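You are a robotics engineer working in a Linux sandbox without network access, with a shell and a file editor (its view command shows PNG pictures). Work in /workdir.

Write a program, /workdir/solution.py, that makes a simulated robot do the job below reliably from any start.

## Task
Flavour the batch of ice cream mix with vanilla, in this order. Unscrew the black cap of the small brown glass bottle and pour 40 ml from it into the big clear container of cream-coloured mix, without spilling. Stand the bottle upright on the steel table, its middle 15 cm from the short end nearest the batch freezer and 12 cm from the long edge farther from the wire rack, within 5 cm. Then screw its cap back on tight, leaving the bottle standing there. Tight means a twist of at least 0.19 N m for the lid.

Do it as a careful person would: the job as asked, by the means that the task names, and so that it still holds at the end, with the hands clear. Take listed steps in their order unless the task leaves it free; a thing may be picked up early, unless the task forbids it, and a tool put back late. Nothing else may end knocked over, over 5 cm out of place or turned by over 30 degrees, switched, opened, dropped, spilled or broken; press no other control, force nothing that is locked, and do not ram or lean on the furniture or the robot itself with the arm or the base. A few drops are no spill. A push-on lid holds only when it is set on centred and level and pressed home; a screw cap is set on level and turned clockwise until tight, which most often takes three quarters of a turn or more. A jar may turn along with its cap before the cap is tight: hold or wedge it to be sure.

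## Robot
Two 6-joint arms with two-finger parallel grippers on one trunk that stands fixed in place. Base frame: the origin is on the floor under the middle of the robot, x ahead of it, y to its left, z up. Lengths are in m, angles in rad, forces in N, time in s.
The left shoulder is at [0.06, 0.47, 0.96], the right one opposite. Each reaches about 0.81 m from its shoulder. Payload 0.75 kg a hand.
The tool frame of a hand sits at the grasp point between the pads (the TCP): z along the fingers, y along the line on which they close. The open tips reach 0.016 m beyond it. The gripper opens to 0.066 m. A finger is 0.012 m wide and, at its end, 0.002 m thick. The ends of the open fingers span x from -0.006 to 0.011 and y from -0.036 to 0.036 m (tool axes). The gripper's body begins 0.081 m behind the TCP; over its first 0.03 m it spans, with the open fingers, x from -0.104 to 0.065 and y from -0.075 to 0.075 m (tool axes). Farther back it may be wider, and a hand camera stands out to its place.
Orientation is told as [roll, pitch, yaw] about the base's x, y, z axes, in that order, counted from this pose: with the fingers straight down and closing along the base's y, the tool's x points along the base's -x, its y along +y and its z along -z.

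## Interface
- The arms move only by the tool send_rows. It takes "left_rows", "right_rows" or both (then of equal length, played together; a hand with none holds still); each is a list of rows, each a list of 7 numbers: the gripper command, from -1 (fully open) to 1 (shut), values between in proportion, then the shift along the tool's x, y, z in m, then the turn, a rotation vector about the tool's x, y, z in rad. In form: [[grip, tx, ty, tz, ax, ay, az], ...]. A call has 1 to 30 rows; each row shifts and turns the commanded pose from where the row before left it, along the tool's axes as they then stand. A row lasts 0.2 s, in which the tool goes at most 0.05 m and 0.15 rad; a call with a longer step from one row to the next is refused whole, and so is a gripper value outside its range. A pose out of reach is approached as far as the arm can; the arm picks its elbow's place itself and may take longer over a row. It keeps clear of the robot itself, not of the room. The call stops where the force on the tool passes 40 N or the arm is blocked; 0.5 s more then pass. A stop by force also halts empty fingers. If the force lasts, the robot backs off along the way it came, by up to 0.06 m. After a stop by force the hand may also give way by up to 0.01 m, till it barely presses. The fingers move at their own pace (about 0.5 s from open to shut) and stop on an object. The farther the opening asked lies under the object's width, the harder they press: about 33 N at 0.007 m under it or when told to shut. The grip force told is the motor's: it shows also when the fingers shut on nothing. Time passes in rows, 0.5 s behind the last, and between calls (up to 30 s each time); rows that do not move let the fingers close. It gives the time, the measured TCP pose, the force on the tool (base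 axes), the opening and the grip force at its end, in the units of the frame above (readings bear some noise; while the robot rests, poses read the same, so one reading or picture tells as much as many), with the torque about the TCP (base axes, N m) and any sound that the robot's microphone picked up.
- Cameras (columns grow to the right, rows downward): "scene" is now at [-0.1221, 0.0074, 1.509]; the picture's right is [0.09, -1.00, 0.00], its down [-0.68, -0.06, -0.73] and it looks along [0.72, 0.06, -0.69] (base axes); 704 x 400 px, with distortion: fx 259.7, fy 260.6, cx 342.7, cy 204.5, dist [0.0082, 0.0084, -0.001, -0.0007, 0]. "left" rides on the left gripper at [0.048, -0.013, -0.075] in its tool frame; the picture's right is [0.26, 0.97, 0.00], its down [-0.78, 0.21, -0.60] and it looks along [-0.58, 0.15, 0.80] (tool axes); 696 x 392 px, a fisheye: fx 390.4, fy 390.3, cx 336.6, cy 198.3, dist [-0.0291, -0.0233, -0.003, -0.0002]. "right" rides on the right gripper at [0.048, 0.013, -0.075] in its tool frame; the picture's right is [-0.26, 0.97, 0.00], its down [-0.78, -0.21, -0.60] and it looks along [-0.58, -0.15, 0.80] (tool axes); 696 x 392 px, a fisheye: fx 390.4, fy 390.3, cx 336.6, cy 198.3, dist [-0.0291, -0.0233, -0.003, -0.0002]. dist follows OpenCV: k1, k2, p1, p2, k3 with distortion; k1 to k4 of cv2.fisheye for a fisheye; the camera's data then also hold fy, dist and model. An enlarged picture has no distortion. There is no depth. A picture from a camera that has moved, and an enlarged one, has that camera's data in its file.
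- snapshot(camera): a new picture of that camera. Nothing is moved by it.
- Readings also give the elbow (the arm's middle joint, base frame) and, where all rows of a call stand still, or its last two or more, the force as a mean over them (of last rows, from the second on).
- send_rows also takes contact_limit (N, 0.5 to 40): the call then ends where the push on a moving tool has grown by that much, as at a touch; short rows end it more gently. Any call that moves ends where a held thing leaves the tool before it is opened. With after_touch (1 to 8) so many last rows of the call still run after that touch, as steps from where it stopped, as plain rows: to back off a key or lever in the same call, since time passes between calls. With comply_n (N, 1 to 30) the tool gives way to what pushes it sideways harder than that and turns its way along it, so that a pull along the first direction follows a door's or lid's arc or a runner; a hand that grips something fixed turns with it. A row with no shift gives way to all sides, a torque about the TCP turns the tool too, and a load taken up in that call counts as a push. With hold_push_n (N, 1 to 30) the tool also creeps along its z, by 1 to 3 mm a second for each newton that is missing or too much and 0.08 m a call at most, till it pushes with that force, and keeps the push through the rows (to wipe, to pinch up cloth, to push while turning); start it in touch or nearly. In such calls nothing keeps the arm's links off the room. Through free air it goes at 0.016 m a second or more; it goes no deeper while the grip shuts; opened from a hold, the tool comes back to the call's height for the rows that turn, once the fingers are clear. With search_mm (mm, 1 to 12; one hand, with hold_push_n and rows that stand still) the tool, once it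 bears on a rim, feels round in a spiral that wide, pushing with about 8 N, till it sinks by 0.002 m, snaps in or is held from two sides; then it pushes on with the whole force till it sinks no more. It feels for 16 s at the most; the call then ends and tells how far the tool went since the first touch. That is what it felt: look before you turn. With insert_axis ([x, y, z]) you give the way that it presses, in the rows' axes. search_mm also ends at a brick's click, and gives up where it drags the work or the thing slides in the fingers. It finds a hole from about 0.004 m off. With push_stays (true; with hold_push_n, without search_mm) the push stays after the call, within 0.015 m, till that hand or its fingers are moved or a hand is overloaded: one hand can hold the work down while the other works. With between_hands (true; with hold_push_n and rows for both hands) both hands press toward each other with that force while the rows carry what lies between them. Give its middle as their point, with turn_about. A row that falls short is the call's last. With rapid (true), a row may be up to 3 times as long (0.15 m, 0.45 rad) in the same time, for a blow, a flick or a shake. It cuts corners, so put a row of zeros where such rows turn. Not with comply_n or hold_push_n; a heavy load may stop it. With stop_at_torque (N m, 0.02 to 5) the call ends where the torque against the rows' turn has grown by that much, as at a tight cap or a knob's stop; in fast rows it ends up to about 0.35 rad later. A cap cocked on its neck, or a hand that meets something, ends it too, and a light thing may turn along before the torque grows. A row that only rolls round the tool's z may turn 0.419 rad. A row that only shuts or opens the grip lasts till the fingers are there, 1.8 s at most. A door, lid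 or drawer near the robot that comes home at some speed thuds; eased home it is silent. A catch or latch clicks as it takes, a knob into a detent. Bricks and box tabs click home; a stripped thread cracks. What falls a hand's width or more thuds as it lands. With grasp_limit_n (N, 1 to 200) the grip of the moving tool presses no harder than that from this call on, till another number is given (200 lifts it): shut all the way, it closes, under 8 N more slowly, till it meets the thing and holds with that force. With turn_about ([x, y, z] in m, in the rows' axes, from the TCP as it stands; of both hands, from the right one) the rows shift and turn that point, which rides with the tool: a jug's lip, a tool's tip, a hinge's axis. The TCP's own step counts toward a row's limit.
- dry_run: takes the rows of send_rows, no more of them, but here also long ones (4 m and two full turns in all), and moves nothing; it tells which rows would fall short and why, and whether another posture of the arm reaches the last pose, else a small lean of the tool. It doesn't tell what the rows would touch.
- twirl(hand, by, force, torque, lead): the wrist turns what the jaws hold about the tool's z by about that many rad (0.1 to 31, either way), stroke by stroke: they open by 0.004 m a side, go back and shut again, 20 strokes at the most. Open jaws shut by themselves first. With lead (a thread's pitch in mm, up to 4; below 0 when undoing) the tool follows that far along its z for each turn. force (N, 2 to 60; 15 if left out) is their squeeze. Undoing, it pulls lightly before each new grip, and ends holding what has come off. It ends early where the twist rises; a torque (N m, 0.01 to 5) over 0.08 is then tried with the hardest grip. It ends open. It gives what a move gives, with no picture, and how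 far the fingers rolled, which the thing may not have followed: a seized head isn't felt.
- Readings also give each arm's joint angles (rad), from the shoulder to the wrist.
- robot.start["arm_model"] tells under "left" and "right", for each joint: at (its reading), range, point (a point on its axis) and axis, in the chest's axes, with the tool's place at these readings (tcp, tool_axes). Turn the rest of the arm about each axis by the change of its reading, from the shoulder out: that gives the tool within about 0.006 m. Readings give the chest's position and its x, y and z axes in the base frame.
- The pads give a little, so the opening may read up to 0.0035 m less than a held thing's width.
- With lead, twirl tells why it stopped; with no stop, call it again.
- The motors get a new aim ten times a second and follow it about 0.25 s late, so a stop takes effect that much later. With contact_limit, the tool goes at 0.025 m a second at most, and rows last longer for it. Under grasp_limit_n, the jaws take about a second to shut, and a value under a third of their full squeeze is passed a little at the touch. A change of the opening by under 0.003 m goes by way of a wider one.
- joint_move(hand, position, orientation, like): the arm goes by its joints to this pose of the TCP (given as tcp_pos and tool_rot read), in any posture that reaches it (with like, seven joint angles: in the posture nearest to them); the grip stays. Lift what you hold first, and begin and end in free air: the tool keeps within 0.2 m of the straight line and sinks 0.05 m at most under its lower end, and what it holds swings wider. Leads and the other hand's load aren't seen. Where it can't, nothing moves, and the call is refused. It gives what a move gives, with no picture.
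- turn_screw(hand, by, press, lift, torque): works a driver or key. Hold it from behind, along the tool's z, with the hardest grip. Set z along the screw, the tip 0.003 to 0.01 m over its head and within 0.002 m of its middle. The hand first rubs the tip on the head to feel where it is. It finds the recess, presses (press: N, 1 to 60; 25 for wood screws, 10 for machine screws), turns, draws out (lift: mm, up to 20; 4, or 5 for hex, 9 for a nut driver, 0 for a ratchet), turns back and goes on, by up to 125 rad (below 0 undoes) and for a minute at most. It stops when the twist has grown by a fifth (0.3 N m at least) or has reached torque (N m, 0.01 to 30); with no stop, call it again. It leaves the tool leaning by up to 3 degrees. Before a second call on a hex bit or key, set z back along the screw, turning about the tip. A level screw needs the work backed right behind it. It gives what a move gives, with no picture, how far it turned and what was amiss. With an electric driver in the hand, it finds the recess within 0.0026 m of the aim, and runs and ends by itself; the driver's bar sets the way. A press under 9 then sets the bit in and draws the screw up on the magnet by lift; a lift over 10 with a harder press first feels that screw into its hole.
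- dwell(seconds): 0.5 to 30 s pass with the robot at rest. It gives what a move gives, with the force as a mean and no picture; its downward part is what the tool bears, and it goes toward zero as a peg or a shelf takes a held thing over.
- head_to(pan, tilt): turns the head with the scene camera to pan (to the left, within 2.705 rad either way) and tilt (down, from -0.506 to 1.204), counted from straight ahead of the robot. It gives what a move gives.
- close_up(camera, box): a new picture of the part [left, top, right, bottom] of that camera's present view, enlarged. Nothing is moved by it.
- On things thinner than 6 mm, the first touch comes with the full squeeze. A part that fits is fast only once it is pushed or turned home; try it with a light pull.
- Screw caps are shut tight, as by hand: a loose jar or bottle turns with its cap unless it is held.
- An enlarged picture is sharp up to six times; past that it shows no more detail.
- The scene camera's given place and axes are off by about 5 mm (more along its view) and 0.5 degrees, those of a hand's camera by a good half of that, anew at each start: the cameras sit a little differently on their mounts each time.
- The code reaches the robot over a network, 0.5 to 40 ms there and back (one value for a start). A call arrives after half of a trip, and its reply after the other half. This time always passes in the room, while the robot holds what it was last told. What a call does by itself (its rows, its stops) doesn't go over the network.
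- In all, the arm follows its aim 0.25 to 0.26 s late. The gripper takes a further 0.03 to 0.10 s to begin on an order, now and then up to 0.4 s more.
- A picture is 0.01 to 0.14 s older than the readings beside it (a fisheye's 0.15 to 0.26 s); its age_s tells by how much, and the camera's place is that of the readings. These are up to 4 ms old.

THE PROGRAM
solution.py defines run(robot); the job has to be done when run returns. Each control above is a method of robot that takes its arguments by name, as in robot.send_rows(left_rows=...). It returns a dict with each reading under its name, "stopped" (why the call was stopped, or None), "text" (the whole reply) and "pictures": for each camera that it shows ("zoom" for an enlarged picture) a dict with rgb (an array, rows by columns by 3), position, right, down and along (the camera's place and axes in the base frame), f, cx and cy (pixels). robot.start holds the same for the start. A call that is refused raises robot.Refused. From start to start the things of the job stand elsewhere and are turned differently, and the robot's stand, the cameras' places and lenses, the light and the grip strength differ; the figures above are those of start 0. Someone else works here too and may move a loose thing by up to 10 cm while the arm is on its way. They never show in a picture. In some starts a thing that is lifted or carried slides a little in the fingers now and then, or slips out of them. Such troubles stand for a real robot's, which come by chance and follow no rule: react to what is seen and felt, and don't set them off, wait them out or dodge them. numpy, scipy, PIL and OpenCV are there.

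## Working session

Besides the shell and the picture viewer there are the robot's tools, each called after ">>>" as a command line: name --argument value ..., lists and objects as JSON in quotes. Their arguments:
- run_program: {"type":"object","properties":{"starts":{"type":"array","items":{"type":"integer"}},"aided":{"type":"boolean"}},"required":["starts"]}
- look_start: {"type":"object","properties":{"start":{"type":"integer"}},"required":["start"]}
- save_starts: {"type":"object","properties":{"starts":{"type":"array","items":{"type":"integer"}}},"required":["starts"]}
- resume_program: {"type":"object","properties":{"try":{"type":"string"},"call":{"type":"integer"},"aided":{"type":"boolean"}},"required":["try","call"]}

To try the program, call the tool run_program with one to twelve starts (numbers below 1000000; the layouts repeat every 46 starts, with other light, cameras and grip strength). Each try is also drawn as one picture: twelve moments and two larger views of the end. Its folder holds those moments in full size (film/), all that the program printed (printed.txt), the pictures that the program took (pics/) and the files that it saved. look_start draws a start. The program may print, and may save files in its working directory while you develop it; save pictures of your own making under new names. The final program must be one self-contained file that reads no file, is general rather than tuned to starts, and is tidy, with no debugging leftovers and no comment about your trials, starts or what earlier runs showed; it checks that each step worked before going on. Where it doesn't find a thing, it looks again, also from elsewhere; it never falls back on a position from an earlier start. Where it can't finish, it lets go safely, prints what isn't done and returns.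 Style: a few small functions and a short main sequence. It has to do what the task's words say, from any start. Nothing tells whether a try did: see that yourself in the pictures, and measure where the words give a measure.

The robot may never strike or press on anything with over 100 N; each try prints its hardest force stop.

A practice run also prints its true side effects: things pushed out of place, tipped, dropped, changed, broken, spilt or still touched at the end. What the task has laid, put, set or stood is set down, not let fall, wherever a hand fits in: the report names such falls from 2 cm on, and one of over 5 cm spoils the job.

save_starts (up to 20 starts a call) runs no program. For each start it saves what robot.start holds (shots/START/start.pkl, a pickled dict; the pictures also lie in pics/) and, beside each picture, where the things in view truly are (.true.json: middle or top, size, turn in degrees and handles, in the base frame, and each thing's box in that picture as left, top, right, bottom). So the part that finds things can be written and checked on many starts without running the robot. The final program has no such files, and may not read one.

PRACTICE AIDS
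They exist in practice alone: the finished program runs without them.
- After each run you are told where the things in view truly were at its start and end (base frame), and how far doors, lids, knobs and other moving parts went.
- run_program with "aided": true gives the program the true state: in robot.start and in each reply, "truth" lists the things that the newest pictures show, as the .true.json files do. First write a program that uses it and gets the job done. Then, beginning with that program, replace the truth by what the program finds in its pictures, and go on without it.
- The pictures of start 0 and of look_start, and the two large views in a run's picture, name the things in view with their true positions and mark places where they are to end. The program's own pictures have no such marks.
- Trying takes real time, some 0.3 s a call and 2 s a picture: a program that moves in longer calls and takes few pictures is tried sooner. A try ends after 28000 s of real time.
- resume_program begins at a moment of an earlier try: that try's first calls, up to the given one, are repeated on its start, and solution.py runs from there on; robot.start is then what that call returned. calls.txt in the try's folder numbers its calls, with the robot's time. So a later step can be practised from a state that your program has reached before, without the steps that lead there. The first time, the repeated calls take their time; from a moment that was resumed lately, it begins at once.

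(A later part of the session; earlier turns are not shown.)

```bash
cd /workdir; ./show 030_start4 | grep -v "down \[" | cut -c1-170 | sed -n '60,190p'
```

```text
[ 64.9 #52]   swing l [0.266, 0.252, 1.164] err [0.2, 0.4, -3.7] [0.4, 0.4, -0.1] q [0.81, -0.14, 0.0, 1.39, 0.0, 1.9, 0.2] F18 (1)
[ 65.8 #53]   swing l [0.317, 0.199, 1.114] err [-2.0, 2.8, -5.0] [0.8, 0.8, 0.1] q [0.81, 0.06, 0.0, 1.33, 0.0, 1.77, 0.2] F18 (1)
[ 66.8 #54]   settle l [0.317, 0.199, 1.092] err [1.1, -1.3, -0.7] [0.1, 0.2, -0.1] q [0.81, 0.06, 0.0, 1.39, 0.0, 1.69, 0.2] F19 (1)
[ 67.8 #56]   fit 7 close_in capped q 0.67 foot [0.3266, 0.2005, 0.8863] d mm [10.1, 1.2, -3.7] axis [-0.019, -0.006, 1.0]
[ 69.5 #57]   settle l [0.324, 0.2, 1.048] err [0.9, 0.3, 2.0] [-0.0, -0.4, -0.2] q [0.81, 0.05, 0.0, 1.54, -0.02, 1.53, 0.21] F17 (1)
[ 70.5 #59]   fit 8 close_in capped q 0.68 foot [0.3257, 0.2007, 0.8873] d mm [-1.0, 0.2, 1.0] axis [-0.019, -0.006, 1.0]
[ 72.6 #60]   settle l [0.323, 0.2, 1.029] err [0.1, -0.8, 0.2] [-0.0, 0.1, -0.1] q [0.81, 0.06, 0.0, 1.6, -0.02, 1.48, 0.21] F7 (1)
[ 73.9 #61]   set_grip l 1.0 w 0.0275 F 32 (1)
[ 76.4 #62]   twist 2.34 -> turn -2.12 z 1.0285 T 0.06 w 0.0275 
[ 76.4 #62] HOLD_BOTTLE right
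[ 78.2 #63]   swing r [0.189, -0.134, 1.34] err [1.2, 0.7, -4.7] [-0.7, 0.3, -0.4] q [1.21, -0.54, 0.0, 1.66, -0.01, 0.68, 0.01] F3 (1)
[ 79.8 #64]   swing r [0.279, 0.102, 1.084] err [0.6, -0.2, -3.5] [-0.7, 0.3, -0.1] q [1.2, 0.27, 0.0, 1.67, 0.02, -0.14, -0.02] F5 (1)
[ 81.5 #65]   settle r [0.279, 0.102, 0.984] err [-1.4, 2.2, 1.8] [0.3, 0.1, 0.0] q [1.21, 0.43, 0.0, 1.79, 0.01, -0.44, -0.0] F7 (1)
[ 82.5 #67]   fit 9 close_in capped q 0.76 foot [0.3285, 0.1989, 0.8928] d mm [12.0, -0.4, 2.8] axis [0.034, -0.013, 0.999]
[ 85.4 #69]   settle r [0.31, 0.146, 0.977] err [0.2, -0.2, -4.0] [-0.9, -0.5, 0.4] q [1.18, 0.59, 0.0, 1.54, -0.02, -0.34, 0.04] F9 (2)
[ 86.4 #71]   fit 10 close_in capped q 0.72 foot [0.3276, 0.1986, 0.8938] d mm [-0.9, -0.4, 1.0] axis [0.044, -0.005, 0.999]
[ 89.0 #73]   settle r [0.323, 0.178, 0.971] err [-0.4, 0.7, 1.9] [0.2, -0.1, 0.0] q [1.19, 0.7, 0.0, 1.35, -0.0, -0.26, 0.04] F4 (2)
[ 90.0 #75]   fit 11 close_in capped q 0.73 foot [0.3269, 0.2004, 0.8941] d mm [-0.8, 1.8, 0.2] axis [0.042, -0.019, 0.999]
[ 92.9 #77]   settle r [0.33, 0.2, 0.966] err [0.2, -0.2, -0.5] [-0.1, 0.3, -0.0] q [1.19, 0.78, 0.0, 1.21, -0.0, -0.21, 0.05] F24 (2)
[ 94.5 #78]   set_grip r 1.0 w 0.0554 F 33 (1)
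[ 94.5 #78]   free_turns [-2.7, 0.2]
[ 96.4 #79]   set_grip l -0.3 w 0.0425 F 0 (1)
[ 97.3 #80]   twist 0.56 -> turn -2.69 z 1.0287 T 0.03 w 0.0425 
[ 97.3 #80]   settle l [0.324, 0.199, 1.028] err [-0.6, 0.4, 0.2] [0.0, 0.0, 0.0] q [0.81, 0.06, 0.0, 1.6, -0.02, 1.47, -2.68] F5 (0)
[ 98.5 #81]   set_grip l 1.0 w 0.0273 F 33 (1)
[101.4 #82]   twist -2.90 -> turn 0.19 z 1.0303 T -0.03 w 0.0273 
[103.3 #83]   set_grip l -0.3 w 0.0431 F 0 (1)
[105.8 #84]   twist 2.89 -> turn -2.68 z 1.0291 T 0.01 w 0.0431 
[107.7 #86]   settle l [0.325, 0.2, 1.03] err [0.4, 0.2, 0.3] [0.3, 0.2, -0.2] q [0.8, 0.07, 0.0, 1.58, -0.01, 1.49, -2.69] F13 (2)
[108.8 #87]   set_grip l 1.0 w 0.0271 F 33 (1)
[111.7 #88]   twist -2.90 -> turn 0.20 z 1.0327 T -0.07 w 0.0268 
[114.0 #89]   cap_comes_off True (1)
[115.1 #90]   settle l [0.325, 0.2, 1.075] err [0.6, -0.2, -1.6] [0.0, 0.3, -0.8] q [0.79, 0.07, 0.0, 1.44, 0.0, 1.64, 0.18] F9 (1)
[116.3 #91]   set_grip r -1.0 w 0.0660 F 0 (1)
[118.6 #92]   settle r [0.316, 0.166, 0.974] err [-0.5, 0.3, -4.8] [-0.5, 0.2, 0.1] q [1.19, 0.66, 0.0, 1.44, -0.02, -0.3, 0.07] F23 (1)
[121.3 #93]   settle r [0.265, 0.038, 1.002] err [1.0, -1.2, 3.5] [0.5, -0.4, -0.4] q [1.18, 0.22, 0.0, 2.06, 0.0, -0.51, 0.04] F17 (1)
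[123.3 #94]   swing r [0.195, -0.136, 1.34] err [3.9, 8.2, -15.7] [-1.9, 0.8, -0.0] q [1.18, -0.52, 0.0, 1.67, 0.0, 0.67, -0.0] F9 (1)
[125.0 #95]   swing r [0.404, -0.364, 1.34] err [8.1, 4.1, -13.8] [-0.6, 2.0, 0.4] q [0.3, -0.52, 0.0, 1.66, 0.01, 0.68, -0.01] F7 (1)
[125.0 #95] LAY_CAP
[125.0 #95]   cap_place [0.262, -0.031, 0.89] (0)
[125.0 #95]   free_turns [-2.7, 2.8]
[128.7 #96]   settle l [0.262, -0.031, 1.076] err [2.1, -3.0, -0.8] [0.0, -0.3, 0.6] q [1.2, 0.69, 0.0, 0.48, -0.03, 1.82, 0.2] F10 (1)
[131.2 #97]   settle l [0.262, -0.031, 1.076] err [0.2, -1.8, -6.2] [0.9, 0.2, -1.0] q [1.2, 0.68, 0.0, 0.5, -0.02, 1.81, -0.82] F21 (1)
[138.7 #101]   settle l [0.262, -0.031, 0.922] err [1.1, -1.5, 2.4] [-0.3, -0.2, 0.2] q [1.19, 0.7, 0.0, 0.95, -0.02, 1.47, -0.79] F30 (4)
[142.6 #104]   touch_down l 0.0151 at [0.261, -0.0304, 0.9356] (3)
[143.8 #105]   set_grip l -1.0 w 0.0660 F 0 (1)
[146.3 #106]   settle l [0.261, -0.031, 1.094] err [-1.5, 1.2, 10.7] [-0.7, -0.3, -0.7] q [1.19, 0.62, 0.0, 0.5, 0.0, 1.79, -0.82] F26 (1)
[147.8 #107]   swing l [0.172, 0.192, 1.204] err [2.0, -7.8, -7.1] [0.8, 0.4, -0.2] q [1.19, -0.06, 0.0, 1.17, 0.0, 2.05, -0.83] F19 (1)
[150.0 #108]   swing l [0.193, 0.136, 1.34] err [2.4, -6.3, -8.3] [1.7, 0.2, -0.0] q [1.2, -0.52, 0.0, 1.65, -0.01, 0.68, -0.0] F15 (1)
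[151.7 #109]   swing l [0.404, 0.364, 1.34] err [4.7, -2.5, -7.2] [0.5, 1.0, -0.4] q [0.3, -0.53, 0.0, 1.66, 0.0, 0.68, -0.01] F6 (1)
[151.7 #109] POUR
        TRUE vanilla [0.325, 0.203, 0.957] yaw 78.0 tilt 0
[151.7 #110]   find_container 1.28 [0.568, 0.119, 0.89]
        TRUE vanilla [0.325, 0.203, 0.957] yaw 78.0 tilt 0
[151.7 #112]   fit 12 spot open q 0.98 foot [0.3212, 0.2008, 0.8901] d mm [4.7, 1.5, 0.0] axis [-0.002, -0.003, 1.0]
[151.7 #112]   label_bearing 20 (yaw 110)
[151.7 #112] LIFT_BOTTLE left
[151.7 #112] HOLD_BOTTLE left
[153.7 #113]   swing l [0.311, 0.212, 1.34] err [5.6, -3.1, -7.6] [0.9, 0.8, 0.4] q [0.8, -0.53, 0.0, 1.65, -0.0, 0.67, 0.0] F14 (1)
[156.1 #114]   swing l [0.225, 0.242, 1.084] err [-0.2, -1.9, -4.2] [0.8, 0.7, 0.1] q [1.66, -0.6, 0.0, 2.57, -1.47, 1.21, 1.9] F13 (1)
[159.8 #117]   settle l [0.225, 0.242, 0.984] err [0.4, 1.5, 0.9] [-0.4, -0.1, 0.1] q [1.67, -0.3, 0.0, 2.79, -1.68, 1.23, 2.48] F7 (3)
[160.8 #119]   fit 13 close_in open q 0.97 foot [0.3181, 0.1951, 0.889] d mm [-3.0, -5.7, -1.1] axis [0.038, -0.014, 0.999]
[162.6 #120]   settle l [0.271, 0.217, 0.975] err [-1.0, 2.0, -2.3] [0.5, -0.1, 0.2] q [1.37, -0.2, 0.0, 2.72, -1.96, 1.01, 2.54] F12 (1)
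[163.6 #122]   fit 14 close_in open q 0.93 foot [0.3182, 0.1967, 0.8888] d mm [0.0, 1.6, -0.2] axis [0.029, -0.013, 1.0]
[165.1 #123]   settle l [0.301, 0.205, 0.966] err [-1.4, 0.6, -1.9] [-0.0, 0.3, -0.3] q [1.24, -0.1, 0.0, 2.66, -2.12, 0.96, 2.64] F11 (1)
[166.1 #125]   fit 15 close_in open q 0.94 foot [0.3181, 0.1977, 0.8887] d mm [-0.1, 1.0, -0.1] axis [0.024, -0.011, 1.0]
[167.9 #126]   settle l [0.322, 0.196, 0.96] err [-0.7, 0.3, 0.8] [0.1, 0.1, 0.1] q [1.16, -0.03, 0.0, 2.6, -2.2, 0.95, 2.68] F11 (1)
[169.0 #127]   set_grip l 1.0 w 0.0552 F 33 (1)
[169.0 #127]   liquid_surface level 0.0836 up [0.023, -0.015, 1.0] clear 0.57 vol 191.6
[170.8 #128]   settle l [0.322, 0.196, 0.986] err [0.9, 1.6, -4.6] [1.0, 0.4, 0.4] q [1.16, -0.11, 0.0, 2.58, -2.11, 0.88, 2.54] F16 (1)
[173.9 #129]   swing l [0.203, 0.14, 1.34] err [3.6, -8.4, -17.8] [2.4, 1.2, 0.2] q [1.16, -0.52, 0.0, 1.67, -0.0, 0.68, 0.01] F15 (1)
[175.3 #130]   swing l [0.356, 0.265, 1.34] err [5.8, -5.1, -16.5] [1.4, 2.0, -0.2] q [0.61, -0.52, 0.0, 1.67, 0.0, 0.68, -0.0] F15 (1)
        TRUE vanilla [0.361, 0.264, 1.316] yaw 65.0 tilt 3
[175.3 #131]   find_container 1.35 [0.569, 0.119, 0.89]
[177.2 #132]   swing l [0.592, 0.175, 1.304] err [3.3, -3.0, -20.6] [1.5, 2.2, -0.2] q [0.51, 0.28, 0.0, 0.93, 0.0, 0.65, 0.0] F29 (1)
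[179.3 #134]   settle l [0.592, 0.175, 1.274] err [-0.1, -0.3, 1.1] [-0.1, -0.2, -0.2] q [0.5, 0.22, 0.0, 1.07, 0.01, 0.51, -0.0] F24 (2)
[180.3 #136]   fit 16 look_at_load open q 0.89 foot [0.072, 0.0001, 0.0127] d mm [1.6, 0.1, 0.7] axis [-0.977, -0.0, -0.213]
solution.py:984: RuntimeWarning: invalid value encountered in arccos
  tilts = np.arccos(turned(rolls[:, None] * UP) @ arm.load.axis @ up)
[181.6 #137]   twist -0.15 -> turn 0.59 z 1.2750 T -0.03 w 0.0552 
[183.3 #138]   twist 0.15 -> turn 0.06 z 1.2738 T -0.01 w 0.0552 
[187.5 #140]   twist -0.00 -> turn 0.06 z 1.2748 T 0.00 w 0.0552 
[187.5 #140]   tip aim 76.1 reached 0.2 poured before 0.0 (4)
        TRUE vanilla [0.59, 0.181, 1.267] yaw 71.0 tilt 2
[187.5 #141]   find_container 1.29 [0.564, 0.115, 0.89]
[188.8 #142]   settle l [0.587, 0.171, 1.276] err [-0.6, 1.1, -0.5] [0.7, 0.1, 0.0] q [0.52, 0.22, 0.0, 1.07, -0.0, 0.53, 0.0] F15 (1)
[189.8 #144]   fit 17 look_at_load open q 0.85 foot [0.0722, 0.0001, 0.0128] d mm [0.2, 0.0, 0.1] axis [-0.977, -0.001, -0.214]
[189.8 #144]   liquid_surface level 0.0838 up [-0.977, -0.006, -0.213] clear 0.43 vol 192.1
[192.7 #145]   twist 1.23 -> turn -1.49 z 1.2786 T -0.03 w 0.0552 
[194.4 #146]   twist 0.15 -> turn -1.52 z 1.2807 T 0.03 w 0.0552 
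[200.6 #148]   twist -1.38 -> turn -0.02 z 1.2818 T -0.01 w 0.0548 
[200.6 #148]   tip aim 76.4 reached 75.9 poured before -0.5 (4)
        TRUE vanilla [0.583, 0.178, 1.273] yaw 68.0 tilt 1
[200.6 #149]   find_container 1.37 [0.569, 0.119, 0.89]
[202.1 #150]   settle l [0.592, 0.175, 1.276] err [-1.5, -0.2, 3.0] [-0.3, -0.0, -0.1] q [0.51, 0.23, 0.0, 1.05, 0.01, 0.53, 0.01] F17 (1)
[203.1 #152]   fit 18 look_at_load open q 0.86 foot [0.0722, 0.0001, 0.0127] d mm [-0.0, -0.0, -0.1] axis [-0.973, 0.002, -0.229]
[203.1 #152]   liquid_surface level 0.0806 up [-0.974, -0.023, -0.225] clear 0.62 vol 184.5
[205.8 #153]   twist 1.29 -> turn -1.50 z 1.2794 T -0.07 w 0.0548 
[207.5 #154]   twist 0.15 -> turn -1.54 z 1.2777 T -0.02 w 0.0548 
[213.7 #156]   twist -1.44 -> turn 0.10 z 1.2782 T -0.01 w 0.0548 
[213.7 #156]   tip aim 78.8 reached 78.0 poured before 7.1 (4)
        TRUE vanilla [0.592, 0.181, 1.27] yaw 69.0 tilt 2
[213.7 #157]   find_container 1.30 [0.569, 0.119, 0.89]
[213.7 #157]   settle l [0.593, 0.175, 1.276] err [0.5, 1.2, 2.2] [-1.2, -0.7, 0.2] q [0.5, 0.23, 0.0, 1.04, 0.0, 0.53, 0.02] F8 (0)
[215.1 #159]   fit 19 look_at_load open q 0.87 foot [0.0721, 0.0001, 0.0128] d mm [-0.1, -0.0, 0.1] axis [-0.973, 0.002, -0.23]
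[215.1 #159]   liquid_surface level 0.0736 up [-0.974, -0.027, -0.225] clear 0.71 vol 167.9
[218.0 #160]   twist 1.31 -> turn -1.50 z 1.2777 T -0.03 w 0.0548 
[219.7 #161]   twist 0.15 -> turn -1.54 z 1.2772 T 0.03 w 0.0548 
[225.7 #163]   twist -1.46 -> turn 0.09 z 1.2772 T -0.03 w 0.0541 
[225.7 #163]   tip aim 79.5 reached 79.2 poured before 23.8 (4)
        TRUE vanilla [0.59, 0.183, 1.267] yaw 68.0 tilt 3
[225.7 #164]   find_container 1.30 [0.569, 0.119, 0.89]
[225.7 #164]   settle l [0.593, 0.175, 1.276] err [1.6, 1.4, 1.2] [-1.1, -0.9, 0.5] q [0.5, 0.24, 0.0, 1.04, -0.01, 0.52, 0.03] F8 (0)
[227.2 #166]   fit 20 look_at_load open q 0.86 foot [0.0736, 0.0001, 0.0128] d mm [1.5, 0.0, 0.0] axis [-0.964, 0.002, -0.267]
[227.2 #166]   liquid_surface level 0.0714 up [-0.965, -0.042, -0.26] clear 0.71 vol 162.6
[230.1 #167]   twist 1.36 -> turn -1.51 z 1.2754 T 0.04 w 0.0532 
[231.8 #168]   twist 0.15 -> turn -1.55 z 1.2757 T -0.05 w 0.0532 
[238.0 #170]   twist -1.51 -> turn 0.08 z 1.2751 T -0.07 w 0.0532 
[238.0 #170]   tip aim 80.2 reached 79.5 poured before 29.0 (4)
        TRUE vanilla [0.588, 0.183, 1.264] yaw 70.0 tilt 4
[238.0 #171]   find_container 1.30 [0.569, 0.119, 0.89]
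[238.0 #171]   settle l [0.595, 0.173, 1.277] err [-1.4, 2.1, -2.0] [-1.9, -2.5, 0.3] q [0.5, 0.24, 0.0, 1.05, 0.0, 0.53, 0.02] F11 (0)
[239.5 #173]   fit 21 look_at_load open q 0.85 foot [0.0742, -0.001, 0.0128] d mm [0.6, -1.1, 0.0] axis [-0.956, 0.021, -0.294]
[239.5 #173]   liquid_surface level 0.0698 up [-0.958, -0.038, -0.285] clear 0.72 vol 158.8
[242.4 #174]   twist 1.39 -> turn -1.52 z 1.2752 T 0.01 w 0.0532 
[244.2 #175]   twist 0.15 -> turn -1.56 z 1.2750 T 0.02 w 0.0532 
[250.4 #177]   twist -1.54 -> turn 0.07 z 1.2754 T -0.04 w 0.0532 
[250.4 #177]   tip aim 80.3 reached 80.1 poured before 32.8 (4)
        TRUE vanilla [0.588, 0.184, 1.263] yaw 71.0 tilt 8
[250.4 #178]   find_container 1.28 [0.569, 0.119, 0.89]
[251.7 #179]   settle l [0.598, 0.173, 1.277] err [-3.9, -0.1, 3.1] [-0.1, -0.1, -0.5] q [0.5, 0.3, 0.0, 0.89, 0.02, 0.71, -0.0] F32 (1)
```

```bash
cd /workdir; ./show 030_start4 "look_at_load|tip aim|liquid_s|set_grip|Could|SOUND" | cut -c1-150 | sed -n '1,90p'; ls runs/030_start4 | head -80
```

```text
[  1.2 #1]   set_grip l -1.0 w 0.0660 F 0 (1)
[  7.7 #6]   set_grip r -1.0 w 0.0660 F 0 (1)
[ 36.5 #30]   set_grip l 1.0 w 0.0546 F 33 (1)
[ 40.4 #34]   fit 5 look_at_load capped q 0.73 foot [0.0728, 0.0001, 0.0097] d mm [2.4, 0.1, -2.3] axis [-0.982, -0.005, -0.19]
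[ 52.0 #43]   set_grip l -1.0 w 0.0660 F 0 (1)
[ 73.9 #61]   set_grip l 1.0 w 0.0275 F 32 (1)
[ 94.5 #78]   set_grip r 1.0 w 0.0554 F 33 (1)
[ 96.4 #79]   set_grip l -0.3 w 0.0425 F 0 (1)
[ 98.5 #81]   set_grip l 1.0 w 0.0273 F 33 (1)
[103.3 #83]   set_grip l -0.3 w 0.0431 F 0 (1)
[108.8 #87]   set_grip l 1.0 w 0.0271 F 33 (1)
[116.3 #91]   set_grip r -1.0 w 0.0660 F 0 (1)
[143.8 #105]   set_grip l -1.0 w 0.0660 F 0 (1)
[169.0 #127]   set_grip l 1.0 w 0.0552 F 33 (1)
[169.0 #127]   liquid_surface level 0.0836 up [0.023, -0.015, 1.0] clear 0.57 vol 191.6
[180.3 #136]   fit 16 look_at_load open q 0.89 foot [0.072, 0.0001, 0.0127] d mm [1.6, 0.1, 0.7] axis [-0.977, -0.0, -0.213]
[187.5 #140]   tip aim 76.1 reached 0.2 poured before 0.0 (4)
[189.8 #144]   fit 17 look_at_load open q 0.85 foot [0.0722, 0.0001, 0.0128] d mm [0.2, 0.0, 0.1] axis [-0.977, -0.001, -0.214]
[189.8 #144]   liquid_surface level 0.0838 up [-0.977, -0.006, -0.213] clear 0.43 vol 192.1
[200.6 #148]   tip aim 76.4 reached 75.9 poured before -0.5 (4)
[203.1 #152]   fit 18 look_at_load open q 0.86 foot [0.0722, 0.0001, 0.0127] d mm [-0.0, -0.0, -0.1] axis [-0.973, 0.002, -0.229]
[203.1 #152]   liquid_surface level 0.0806 up [-0.974, -0.023, -0.225] clear 0.62 vol 184.5
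[213.7 #156]   tip aim 78.8 reached 78.0 poured before 7.1 (4)
[215.1 #159]   fit 19 look_at_load open q 0.87 foot [0.0721, 0.0001, 0.0128] d mm [-0.1, -0.0, 0.1] axis [-0.973, 0.002, -0.23]
[215.1 #159]   liquid_surface level 0.0736 up [-0.974, -0.027, -0.225] clear 0.71 vol 167.9
[225.7 #163]   tip aim 79.5 reached 79.2 poured before 23.8 (4)
[227.2 #166]   fit 20 look_at_load open q 0.86 foot [0.0736, 0.0001, 0.0128] d mm [1.5, 0.0, 0.0] axis [-0.964, 0.002, -0.267]
[227.2 #166]   liquid_surface level 0.0714 up [-0.965, -0.042, -0.26] clear 0.71 vol 162.6
[238.0 #170]   tip aim 80.2 reached 79.5 poured before 29.0 (4)
[239.5 #173]   fit 21 look_at_load open q 0.85 foot [0.0742, -0.001, 0.0128] d mm [0.6, -1.1, 0.0] axis [-0.956, 0.021, -0.294]
[239.5 #173]   liquid_surface level 0.0698 up [-0.958, -0.038, -0.285] clear 0.72 vol 158.8
[250.4 #177]   tip aim 80.3 reached 80.1 poured before 32.8 (4)
[252.7 #181]   fit 22 look_at_load open q 0.80 foot [0.0751, -0.0028, 0.0159] d mm [0.9, -1.9, 3.1] axis [-0.937, 0.046, -0.348]
[252.7 #181]   liquid_surface level 0.0678 up [-0.941, -0.013, -0.339] clear 0.31 vol 154.1
[263.7 #185]   tip aim 80.4 reached 80.1 poured before 37.5 (4)
[266.1 #189]   fit 23 look_at_load open q 0.85 foot [0.0744, -0.002, 0.0172] d mm [-0.6, 0.8, 1.3] axis [-0.93, 0.036, -0.365]
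[266.1 #189]   liquid_surface level 0.0684 up [-0.923, 0.095, -0.373] clear 0.31 vol 155.5
[276.6 #193]   tip aim 80.9 reached 80.4 poured before 36.1 (4)
[278.0 #196]   fit 24 look_at_load open q 0.86 foot [0.0744, -0.0021, 0.0174] d mm [-0.1, -0.0, 0.2] axis [-0.929, 0.037, -0.368]
[278.0 #196]   liquid_surface level 0.0686 up [-0.922, 0.096, -0.376] clear 0.31 vol 156.0
[288.5 #200]   tip aim 81.3 reached 80.7 poured before 35.6 (4)
[290.0 #203]   fit 25 look_at_load open q 0.88 foot [0.0742, -0.0021, 0.0206] d mm [-0.2, 0.0, 3.2] axis [-0.91, 0.036, -0.413]
[290.0 #203]   liquid_surface level 0.0710 up [-0.902, 0.095, -0.42] clear 0.27 vol 161.7
[300.9 #207]   tip aim 82.0 reached 81.7 poured before 29.9 (4)
[303.2 #211]   fit 26 look_at_load open q 0.87 foot [0.074, -0.0021, 0.021] d mm [-0.1, -0.0, 0.4] axis [-0.907, 0.036, -0.419]
[303.2 #211]   liquid_surface level 0.0714 up [-0.9, 0.09, -0.425] clear 0.40 vol 162.6
[314.1 #215]   tip aim 83.1 reached 82.5 poured before 29.0 (4)
[315.5 #218]   fit 27 look_at_load open q 0.94 foot [0.0731, -0.0023, 0.0244] d mm [-0.9, -0.2, 3.4] axis [-0.883, 0.039, -0.468]
[315.5 #218]   liquid_surface level 0.0740 up [-0.875, 0.093, -0.474] clear 0.38 vol 168.8
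[327.0 #222]   tip aim 84.4 reached 83.7 poured before 22.8 (4)
[328.6 #225]   fit 28 look_at_load open q 0.94 foot [0.073, -0.0022, 0.0247] d mm [-0.1, 0.1, 0.3] axis [-0.881, 0.038, -0.472]
[328.6 #225]   liquid_surface level 0.0742 up [-0.879, 0.053, -0.474] clear 0.38 vol 169.3
[340.2 #229]   tip aim 85.6 reached 83.0 poured before 22.3 (4)
[342.7 #233]   fit 29 look_at_load open q 0.93 foot [0.073, -0.0023, 0.0247] d mm [0.0, -0.0, -0.0] axis [-0.881, 0.038, -0.472]
[342.7 #233]   liquid_surface level 0.0650 up [-0.886, -0.021, -0.464] clear 0.42 vol 147.4
[349.6 #239]   fit 30 look_at_load open q 0.94 foot [0.073, -0.0022, 0.0246] d mm [-0.1, 0.0, -0.1] axis [-0.882, 0.038, -0.47]
[359.6 #247]   set_grip l -1.0 w 0.0660 F 0 (1)
[392.3 #276]   set_grip l 1.0 w 0.0271 F 33 (1)
Could not screw the cap on: the right arm finds no way.
[404.0 #288]   set_grip r -1.0 w 0.0660 F 0 (1)
[428.3 #302]   set_grip l -1.0 w 0.0660 F 0 (1)
[437.0 #307]   set_grip l -1.0 w 0.0660 F 0 (1)
[452.5 #323]   set_grip l 1.0 w 0.0268 F 33 (1)
[470.6 #338]   set_grip r 1.0 w 0.0554 F 32 (1)
Could not screw the cap on: the left arm does not get where it should.
[486.5 #359]   set_grip r -1.0 w 0.0660 F 0 (1)
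[512.2 #376]   set_grip l -1.0 w 0.0660 F 0 (1)
[520.8 #381]   set_grip l -1.0 w 0.0660 F 0 (1)
[539.8 #401]   set_grip l 1.0 w 0.0271 F 32 (1)
[561.4 #419]   set_grip r 1.0 w 0.0543 F 33 (1)
Could not screw the cap on: the left arm does not get where it should.
[577.3 #440]   set_grip r -1.0 w 0.0660 F 0 (1)
[603.2 #457]   set_grip l -1.0 w 0.0660 F 0 (1)
[611.9 #462]   set_grip l -1.0 w 0.0660 F 0 (1)
[627.0 #478]   set_grip l 1.0 w 0.0268 F 33 (1)
[651.4 #499]   set_grip r 1.0 w 0.0563 F 33 (1)
Could not screw the cap on: the left arm does not get where it should.
[667.5 #520]   set_grip r -1.0 w 0.0660 F 0 (1)
[692.9 #536]   set_grip l -1.0 w 0.0660 F 0 (1)
[701.7 #541]   set_grip l -1.0 w 0.0660 F 0 (1)
calls.txt
f001_spot.jpg
f001_spot.pkl
f002_close_in.jpg
f002_close_in.pkl
f003_close_in.jpg
f003_close_in.pkl
f004_close_in.jpg
f004_close_in.pkl
f005_look_at_load.jpg
f005_look_at_load.pkl
f006_spot.jpg
f006_spot.pkl
f007_close_in.jpg
f007_close_in.pkl
f008_close_in.jpg
f008_close_in.pkl
f009_close_in.jpg
f009_close_in.pkl
f010_close_in.jpg
f010_close_in.pkl
f011_close_in.jpg
f011_close_in.pkl
f012_spot.jpg
f012_spot.pkl
f013_close_in.jpg
f013_close_in.pkl
f014_close_in.jpg
f014_close_in.pkl
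f015_close_in.jpg
f015_close_in.pkl
f016_look_at_load.jpg
f016_look_at_load.pkl
f017_look_at_load.jpg
f017_look_at_load.pkl
f018_look_at_load.jpg
f018_look_at_load.pkl
f019_look_at_load.jpg
f019_look_at_load.pkl
f020_look_at_load.jpg
f020_look_at_load.pkl
f021_look_at_load.jpg
f021_look_at_load.pkl
f022_look_at_load.jpg
f022_look_at_load.pkl
f023_look_at_load.jpg
f023_look_at_load.pkl
f024_look_at_load.jpg
f024_look_at_load.pkl
f025_look_at_load.jpg
f025_look_at_load.pkl
f026_look_at_load.jpg
f026_look_at_load.pkl
f027_look_at_load.jpg
f027_look_at_load.pkl
f028_look_at_load.jpg
f028_look_at_load.pkl
f029_look_at_load.jpg
f029_look_at_load.pkl
f030_look_at_load.jpg
f030_look_at_load.pkl
f031_spot.jpg
f031_spot.pkl
f032_spot.jpg
f032_spot.pkl
f033_spot.jpg
f033_spot.pkl
f034_close_in.jpg
f034_close_in.pkl
f035_close_in.jpg
f035_close_in.pkl
f036_spot.jpg
f036_spot.pkl
f037_spot.jpg
f037_spot.pkl
f038_close_in.jpg
f038_close_in.pkl
f039_close_in.jpg
f039_close_in.pkl
f040_close_in.jpg
```

```bash
cd /workdir; ./show 030_start5 "look_at_load|tip aim|liquid_s|set_grip|Could|SOUND" | cut -c1-150 | sed -n '1,90p'; ./show 030_start1 | grep -v "down \[" | cut -c1-200 | sed -n '18,60p'
```

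```text
[  1.6 #1]   set_grip r -1.0 w 0.0659 F 0 (1)
[  8.1 #6]   set_grip l -1.0 w 0.0659 F 0 (1)
[ 38.3 #32]   set_grip l 1.0 w 0.0551 F 33 (1)
[ 46.4 #38]   fit 5 look_at_load capped q 0.88 foot [0.0694, -0.0002, 0.0135] d mm [-1.0, -0.2, 1.6] axis [-0.97, 0.001, -0.243]
[ 55.5 #46]   set_grip l -1.0 w 0.0659 F 0 (1)
[ 81.0 #66]   set_grip r 1.0 w 0.0273 F 32 (1)
[ 98.6 #80]   set_grip l 1.0 w 0.0548 F 33 (1)
[ 99.7 #81]   set_grip r -0.3 w 0.0429 F 0 (1)
[103.0 #83]   set_grip r 1.0 w 0.0270 F 33 (1)
[112.2 #87]   set_grip l -1.0 w 0.0659 F 0 (1)
[139.6 #105]   set_grip r -1.0 w 0.0659 F 0 (1)
[162.4 #125]   set_grip r 1.0 w 0.0548 F 33 (1)
[162.4 #125]   liquid_surface level 0.0848 up [0.029, -0.033, 0.999] clear 0.49 vol 194.4
[173.7 #135]   fit 16 look_at_load open q 0.84 foot [0.0716, 0.0009, 0.0114] d mm [1.2, 0.9, -0.5] axis [-0.972, -0.013, -0.236]
[184.0 #139]   tip aim 75.7 reached 75.2 poured before 0.0 (4)
[186.5 #143]   fit 17 look_at_load open q 0.83 foot [0.0716, 0.0009, 0.0117] d mm [-0.1, 0.0, 0.3] axis [-0.971, -0.014, -0.239]
[186.5 #143]   liquid_surface level 0.0834 up [-0.972, 0.021, -0.233] clear 0.39 vol 191.1
[197.4 #147]   tip aim 78.6 reached 78.0 poured before 3.3 (4)
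[199.8 #151]   fit 18 look_at_load open q 0.81 foot [0.0714, 0.0009, 0.0115] d mm [-0.1, 0.0, -0.2] axis [-0.971, -0.014, -0.238]
[199.8 #151]   liquid_surface level 0.0728 up [-0.973, 0.02, -0.231] clear 0.47 vol 166.0
[210.5 #155]   tip aim 79.1 reached 79.1 poured before 28.5 (4)
[213.1 #159]   fit 19 look_at_load open q 0.82 foot [0.0715, 0.0009, 0.0116] d mm [0.1, -0.0, 0.1] axis [-0.971, -0.014, -0.238]
[213.1 #159]   liquid_surface level 0.0694 up [-0.972, 0.02, -0.232] clear 0.50 vol 157.9
[223.8 #163]   tip aim 79.6 reached 78.8 poured before 36.6 (4)
[226.2 #167]   fit 20 look_at_load open q 0.86 foot [0.0716, 0.0009, 0.0116] d mm [0.1, -0.0, -0.0] axis [-0.971, -0.014, -0.238]
[226.2 #167]   liquid_surface level 0.0696 up [-0.972, 0.015, -0.233] clear 0.50 vol 158.3
[236.8 #171]   tip aim 79.9 reached 79.6 poured before 36.1 (4)
[239.4 #175]   fit 21 look_at_load open q 0.81 foot [0.0716, 0.0009, 0.0117] d mm [0.0, 0.0, 0.1] axis [-0.971, -0.015, -0.239]
[239.4 #175]   liquid_surface level 0.0670 up [-0.972, 0.02, -0.233] clear 0.49 vol 152.2
[246.1 #181]   fit 22 look_at_load open q 0.83 foot [0.0718, 0.0008, 0.0119] d mm [0.2, -0.1, 0.2] axis [-0.971, -0.013, -0.24]
[256.2 #189]   set_grip r -1.0 w 0.0659 F 0 (1)
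[281.6 #213]   set_grip r 1.0 w 0.0270 F 33 (1)
[299.6 #228]   set_grip l 1.0 w 0.0551 F 33 (1)
[302.7 #231]   fit 31 look_at_load cap q 0.62 foot [-0.0002, -0.0003, 0.0183] d mm [-0.2, -0.3, -0.7] axis [0.004, 0.004, -1.0]
[327.7 #257]   fit 37 look_at_load cap q 0.66 foot [0.0004, -0.0001, 0.0176] d mm [0.6, 0.2, -0.7] axis [0.007, -0.008, -1.0]
[357.4 #285]   fit 41 look_at_load cap q 0.62 foot [0.0, -0.0002, 0.018] d mm [-0.4, -0.1, 0.4] axis [0.02, -0.007, -1.0]
[366.1 #288]   set_grip r -0.3 w 0.0429 F 0 (1)
[373.2 #293]   set_grip r 1.0 w 0.0270 F 33 (1)
[381.9 #302]   set_grip r -1.0 w 0.0659 F 0 (1)
[389.6 #307]   set_grip l -1.0 w 0.0659 F 0 (1)
[ 13.4 #12]   find_table 0.71 goal [0.351, -0.206, 0.89]
[ 13.4 #12] UNSCREW
        TRUE vanilla [0.32, -0.126, 0.957] yaw -124.0 tilt 0
        TRUE lid [0.32, -0.126, 1.021] yaw -124.0 tilt 0
[ 13.4 #13]   find_container 1.87 [0.566, -0.258, 0.89]
        TRUE vanilla [0.32, -0.126, 0.957] yaw -124.0 tilt 0
        TRUE lid [0.32, -0.126, 1.021] yaw -124.0 tilt 0
[ 13.4 #14]   find_bottle 0.82 [0.321, -0.132, 0.89]
[ 13.4 #15]   fit 1 spot capped q 0.92 foot [0.3218, -0.1315, 0.8901] d mm [1.1, 0.5, 0.1] axis [0.004, 0.008, 1.0]
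[ 13.4 #15]   label_bearing 150 (yaw -120)
[ 13.4 #15]   free_turns [-2.7, 2.8]
[ 13.4 #15] GRIP_TOP 
[ 21.2 #16]   swing r [0.28, -0.185, 1.34] err [5.1, 2.8, -8.6] [-1.0, 0.8, -0.2] q [0.9, -0.53, 0.0, 1.66, 0.01, 0.68, -0.01] F8 (1)
[ 24.0 #17]   swing r [0.244, -0.233, 1.164] err [-0.5, -0.1, -4.0] [-0.4, 0.4, -0.1] q [0.91, -0.14, 0.0, 1.39, 0.0, 1.9, -2.8] F18 (1)
[ 25.2 #18]   swing r [0.322, -0.132, 1.114] err [-2.4, -2.0, -5.0] [-1.0, 0.8, -0.0] q [0.92, 0.28, 0.0, 1.04, 0.0, 1.85, -2.8] F21 (1)
[ 26.2 #19]   settle r [0.322, -0.132, 1.092] err [1.8, 1.7, -2.9] [-0.3, 0.1, 0.0] q [0.91, 0.27, 0.0, 1.12, -0.0, 1.76, -2.8] F26 (1)
[ 27.2 #21]   fit 2 close_in capped q 0.80 foot [0.323, -0.1352, 0.8895] d mm [1.1, -3.6, -0.6] axis [0.001, 0.025, 1.0]
[ 28.8 #22]   settle r [0.323, -0.131, 1.051] err [2.7, -2.0, -0.5] [0.1, -0.4, -1.2] q [0.91, 0.25, 0.0, 1.27, -0.02, 1.64, -2.78] F24 (1)
[ 29.8 #24]   fit 3 close_in capped q 0.73 foot [0.3223, -0.1345, 0.8897] d mm [-0.6, 0.6, 0.2] axis [0.003, 0.032, 0.999]
[ 34.2 #27]   settle r [0.323, -0.13, 1.032] err [0.1, 0.4, -0.1] [0.1, 0.1, 0.3] q [0.92, 0.26, 0.0, 1.32, -0.02, 1.59, -2.8] F14 (3)
[ 35.4 #28]   set_grip r 1.0 w 0.0273 F 33 (1)
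[ 37.3 #29]   twist 1.28 -> turn 1.53 z 1.0318 T 0.04 w 0.0273 
[ 37.3 #29] HOLD_BOTTLE left
[ 39.0 #30]   swing l [0.204, 0.14, 1.34] err [1.7, -0.8, -5.7] [0.7, 0.4, 0.2] q [1.16, -0.54, 0.0, 1.66, 0.0, 0.68, 0.0] F3 (1)
[ 40.8 #31]   swing l [0.28, -0.036, 1.084] err [0.3, 0.0, -1.8] [0.3, 0.3, -0.1] q [1.16, 0.09, 0.0, 1.93, -0.01, -0.23, 0.01] F7 (1)
[ 42.5 #32]   settle l [0.28, -0.036, 0.984] err [1.7, 0.2, 0.2] [0.3, -0.4, 0.2] q [1.16, 0.27, 0.0, 2.05, 0.0, -0.55, -0.01] F7 (1)
[ 43.6 #34]   fit 4 close_in capped q 0.84 foot [0.3258, -0.1212, 0.8803] d mm [4.0, 10.3, -9.8] axis [0.082, -0.004, 0.997]
[ 45.6 #35]   settle l [0.309, -0.071, 0.966] err [-0.5, 1.0, -3.2] [-0.2, 0.9, 0.2] q [1.14, 0.42, 0.0, 1.88, -0.0, -0.47, 0.09] F13 (1)
[ 46.6 #37]   fit 5 close_in capped q 0.88 foot [0.3253, -0.1216, 0.8827] d mm [-0.5, -0.4, 2.4] axis [0.091, -0.002, 0.996]
[ 48.2 #38]   settle l [0.323, -0.102, 0.96] err [0.6, 0.3, -0.9] [0.7, -0.7, 0.1] q [1.14, 0.51, 0.0, 1.72, 0.02, -0.4, 0.05] F16 (1)
[ 49.2 #40]   fit 6 close_in capped q 0.81 foot [0.3244, -0.1217, 0.8838] d mm [-0.9, -0.1, 1.1] axis [0.092, -0.002, 0.996]
[ 52.3 #42]   settle l [0.332, -0.124, 0.955] err [0.3, -0.2, -1.3] [0.6, -0.2, -0.0] q [1.14, 0.59, 0.0, 1.6, 0.0, -0.36, 0.07] F8 (2)
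[ 53.4 #43]   set_grip l 1.0 w 0.0556 F 33 (1)
[ 53.4 #43]   free_turns [-2.7, 2.8]
[ 54.6 #44]   set_grip r -0.3 w 0.0435 F 0 (1)
[ 57.7 #45]   twist 4.22 -> turn -2.69 z 1.0324 T -0.02 w 0.0435 
[ 57.7 #45]   settle r [0.323, -0.132, 1.032] err [0.0, -0.2, 0.4] [0.0, 0.0, 0.0] q [0.92, 0.26, 0.0, 1.32, -0.02, 1.59, 2.7] F6 (0)
[ 58.8 #46]   set_grip r 1.0 w 0.0275 F 33 (1)
[ 64.0 #47]   twist -5.50 -> turn 2.79 z 1.0360 T 0.00 w 0.0275 
[ 65.9 #48]   cap_comes_off True (1)
[ 67.1 #49]   settle r [0.322, -0.132, 1.084] err [-0.8, 1.1, -4.3] [-0.3, 0.6, 0.6] q [0.91, 0.26, 0.0, 1.16, 0.0, 1.73, -2.81] F13 (1)
[ 68.0 #50]   set_grip l -1.0 w 0.0659 F 0 (1)
[ 70.1 #51]   settle l [0.316, -0.089, 0.964] err [1.6, -0.8, -7.4] [0.6, 0.2, 0.1] q [1.14, 0.48, 0.0, 1.78, 0.0, -0.42, 0.08] F19 (1)
```

```bash
cd /workdir; ./show 030_start1 | grep -v "down \[" | grep -n -m3 -B8 "REFUSED" | cut -c1-260 | head -40; grep -m2 REFUSED runs/030_start1/printed.txt; grep -m2 REFUSED runs/030_start4/printed.txt; ./show 030_start4 | grep -v "down \[" | grep -m1 -B12 -A6 "REFUSED" | cut -c1-200
```

```text
88-[117.1 #79]   settle r [0.294, -0.173, 0.97] err [0.3, -0.5, -1.2] [-0.4, 0.3, 0.1] q [0.72, -0.14, 0.0, 2.66, -0.54, -0.73, 0.33] F12 (1)
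89-[118.1 #81]   fit 9 close_in open q 0.98 foot [0.318, -0.1275, 0.8847] d mm [0.2, -0.4, 1.3] axis [0.028, 0.033, 0.999]
90-[119.7 #82]   settle r [0.31, -0.144, 0.962] err [1.0, -0.1, 1.3] [-0.0, -0.1, 0.2] q [0.76, -0.02, 0.0, 2.56, -0.46, -0.76, 0.27] F13 (1)
91-[120.8 #84]   fit 10 close_in open q 0.89 foot [0.3183, -0.1267, 0.8857] d mm [0.3, 0.8, 0.9] axis [0.021, 0.023, 1.0]
92-[124.8 #87]   settle r [0.321, -0.122, 0.957] err [1.3, 0.3, 0.2] [-0.1, -0.1, 0.2] q [0.8, 0.07, 0.0, 2.48, -0.41, -0.78, 0.23] F10 (3)
93-[125.9 #88]   set_grip r 1.0 w 0.0543 F 33 (1)
94-[125.9 #88]   liquid_surface level 0.0842 up [0.017, 0.026, 1.0] clear 0.58 vol 193.0
95-[127.5 #89]   settle r [0.322, -0.122, 0.982] err [-0.8, -0.1, -7.2] [-0.6, 1.4, 0.0] q [0.8, -0.0, 0.0, 2.47, -0.47, -0.67, 0.32] F18 (1)
96:[127.5 #90]   REFUSED joint_move it found no way there; nothing moved
97-[128.9 #91]   settle r [0.322, -0.122, 1.015] err [0.8, 0.6, 0.1] [0.1, -0.4, 0.0] q [0.8, -0.12, 0.0, 2.42, -0.59, -0.53, 0.45] F17 (1)
98:[128.9 #92]   REFUSED joint_move it found no way there; nothing moved
99-[130.2 #93]   settle r [0.322, -0.122, 1.055] err [-0.9, -1.0, -0.4] [-0.0, -0.1, 0.0] q [0.8, -0.22, 0.0, 2.35, -0.79, -0.41, 0.68] F14 (1)
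100:[130.2 #94]   REFUSED joint_move it found no way there; nothing moved
[127.5 #90]   REFUSED joint_move it found no way there; nothing moved
[128.9 #92]   REFUSED joint_move it found no way there; nothing moved
[398.0 #280]   REFUSED joint_move it found no way there; nothing moved
[399.1 #282]   REFUSED joint_move it found no way there; nothing moved
[371.7 #260]   swing l [0.189, 0.134, 1.34] err [2.7, -3.5, -7.0] [1.1, 0.3, 0.4] q [1.2, -0.53, 0.0, 1.66, -0.01, 0.68, 0.01] F5 (1)
[373.8 #261]   swing l [0.168, 0.19, 1.164] err [-0.1, 0.6, -4.0] [0.4, 0.0, 0.4] q [1.2, -0.14, 0.0, 1.4, -0.0, 1.9, -1.18] F17 (1)
[375.4 #262]   swing l [0.254, -0.033, 1.114] err [0.6, 1.7, -8.2] [1.4, 0.5, 0.0] q [1.2, 0.58, 0.0, 0.57, -0.0, 1.75, -1.19] F31 (1)
[382.3 #266]   settle l [0.252, -0.032, 0.966] err [0.2, -0.7, -5.1] [0.4, 0.1, 0.5] q [1.21, 0.7, 0.0, 0.84, -0.02, 1.6, -1.17] F32 (4)
[383.3 #268]   fit 34 close_in cap q 0.75 foot [0.2613, -0.0344, 0.8867] d mm [7.6, -1.9, -0.6] axis [-0.021, 0.0, 1.0]
[386.1 #270]   settle l [0.261, -0.034, 0.926] err [0.5, -0.8, -0.3] [-0.1, 0.1, -0.3] q [1.2, 0.72, 0.0, 0.92, -0.02, 1.49, -1.18] F8 (2)
[387.1 #272]   fit 35 close_in cap q 0.61 foot [0.2603, -0.034, 0.8873] d mm [-1.0, 0.4, 0.6] axis [-0.022, 0.002, 1.0]
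[391.2 #275]   settle l [0.26, -0.034, 0.906] err [1.4, -0.2, -0.4] [0.1, 0.1, 0.0] q [1.2, 0.73, 0.0, 0.97, -0.02, 1.44, -1.18] F11 (3)
[392.3 #276]   set_grip l 1.0 w 0.0271 F 33 (1)
[396.4 #278]   settle l [0.26, -0.034, 1.081] err [0.5, -4.1, -9.1] [0.4, 0.0, 0.1] q [1.2, 0.65, 0.0, 0.55, -0.02, 1.75, -1.18] F21 (2)
[396.4 #278] HOLD_BOTTLE right
[398.0 #279]   swing r [0.229, -0.152, 1.34] err [1.0, -0.0, -4.2] [-0.6, 0.3, -0.2] q [1.08, -0.54, 0.0, 1.66, 0.0, 0.68, -0.0] F5 (1)
[398.0 #280]   REFUSED joint_move it found no way there; nothing moved
[399.1 #281]   settle r [0.23, -0.152, 1.376] err [3.9, 7.6, -9.6] [-1.4, 0.8, -0.1] q [1.08, -0.46, 0.0, 1.46, -0.0, 0.81, 0.0] F17 (1)
[399.1 #282]   REFUSED joint_move it found no way there; nothing moved
[400.5 #283]   settle r [0.234, -0.145, 1.406] err [-1.0, 0.7, 0.3] [0.0, 0.1, 0.0] q [1.09, -0.37, 0.0, 1.24, -0.01, 0.96, 0.01] F20 (1)
[400.5 #284]   REFUSED joint_move it found no way there; nothing moved
[401.8 #285]   settle r [0.233, -0.144, 1.447] err [0.5, -0.3, 0.5] [0.1, -0.0, -0.2] q [1.09, -0.25, 0.0, 0.94, -0.01, 1.13, 0.01] F24 (1)
[401.8 #286]   REFUSED joint_move it found no way there; nothing moved
```

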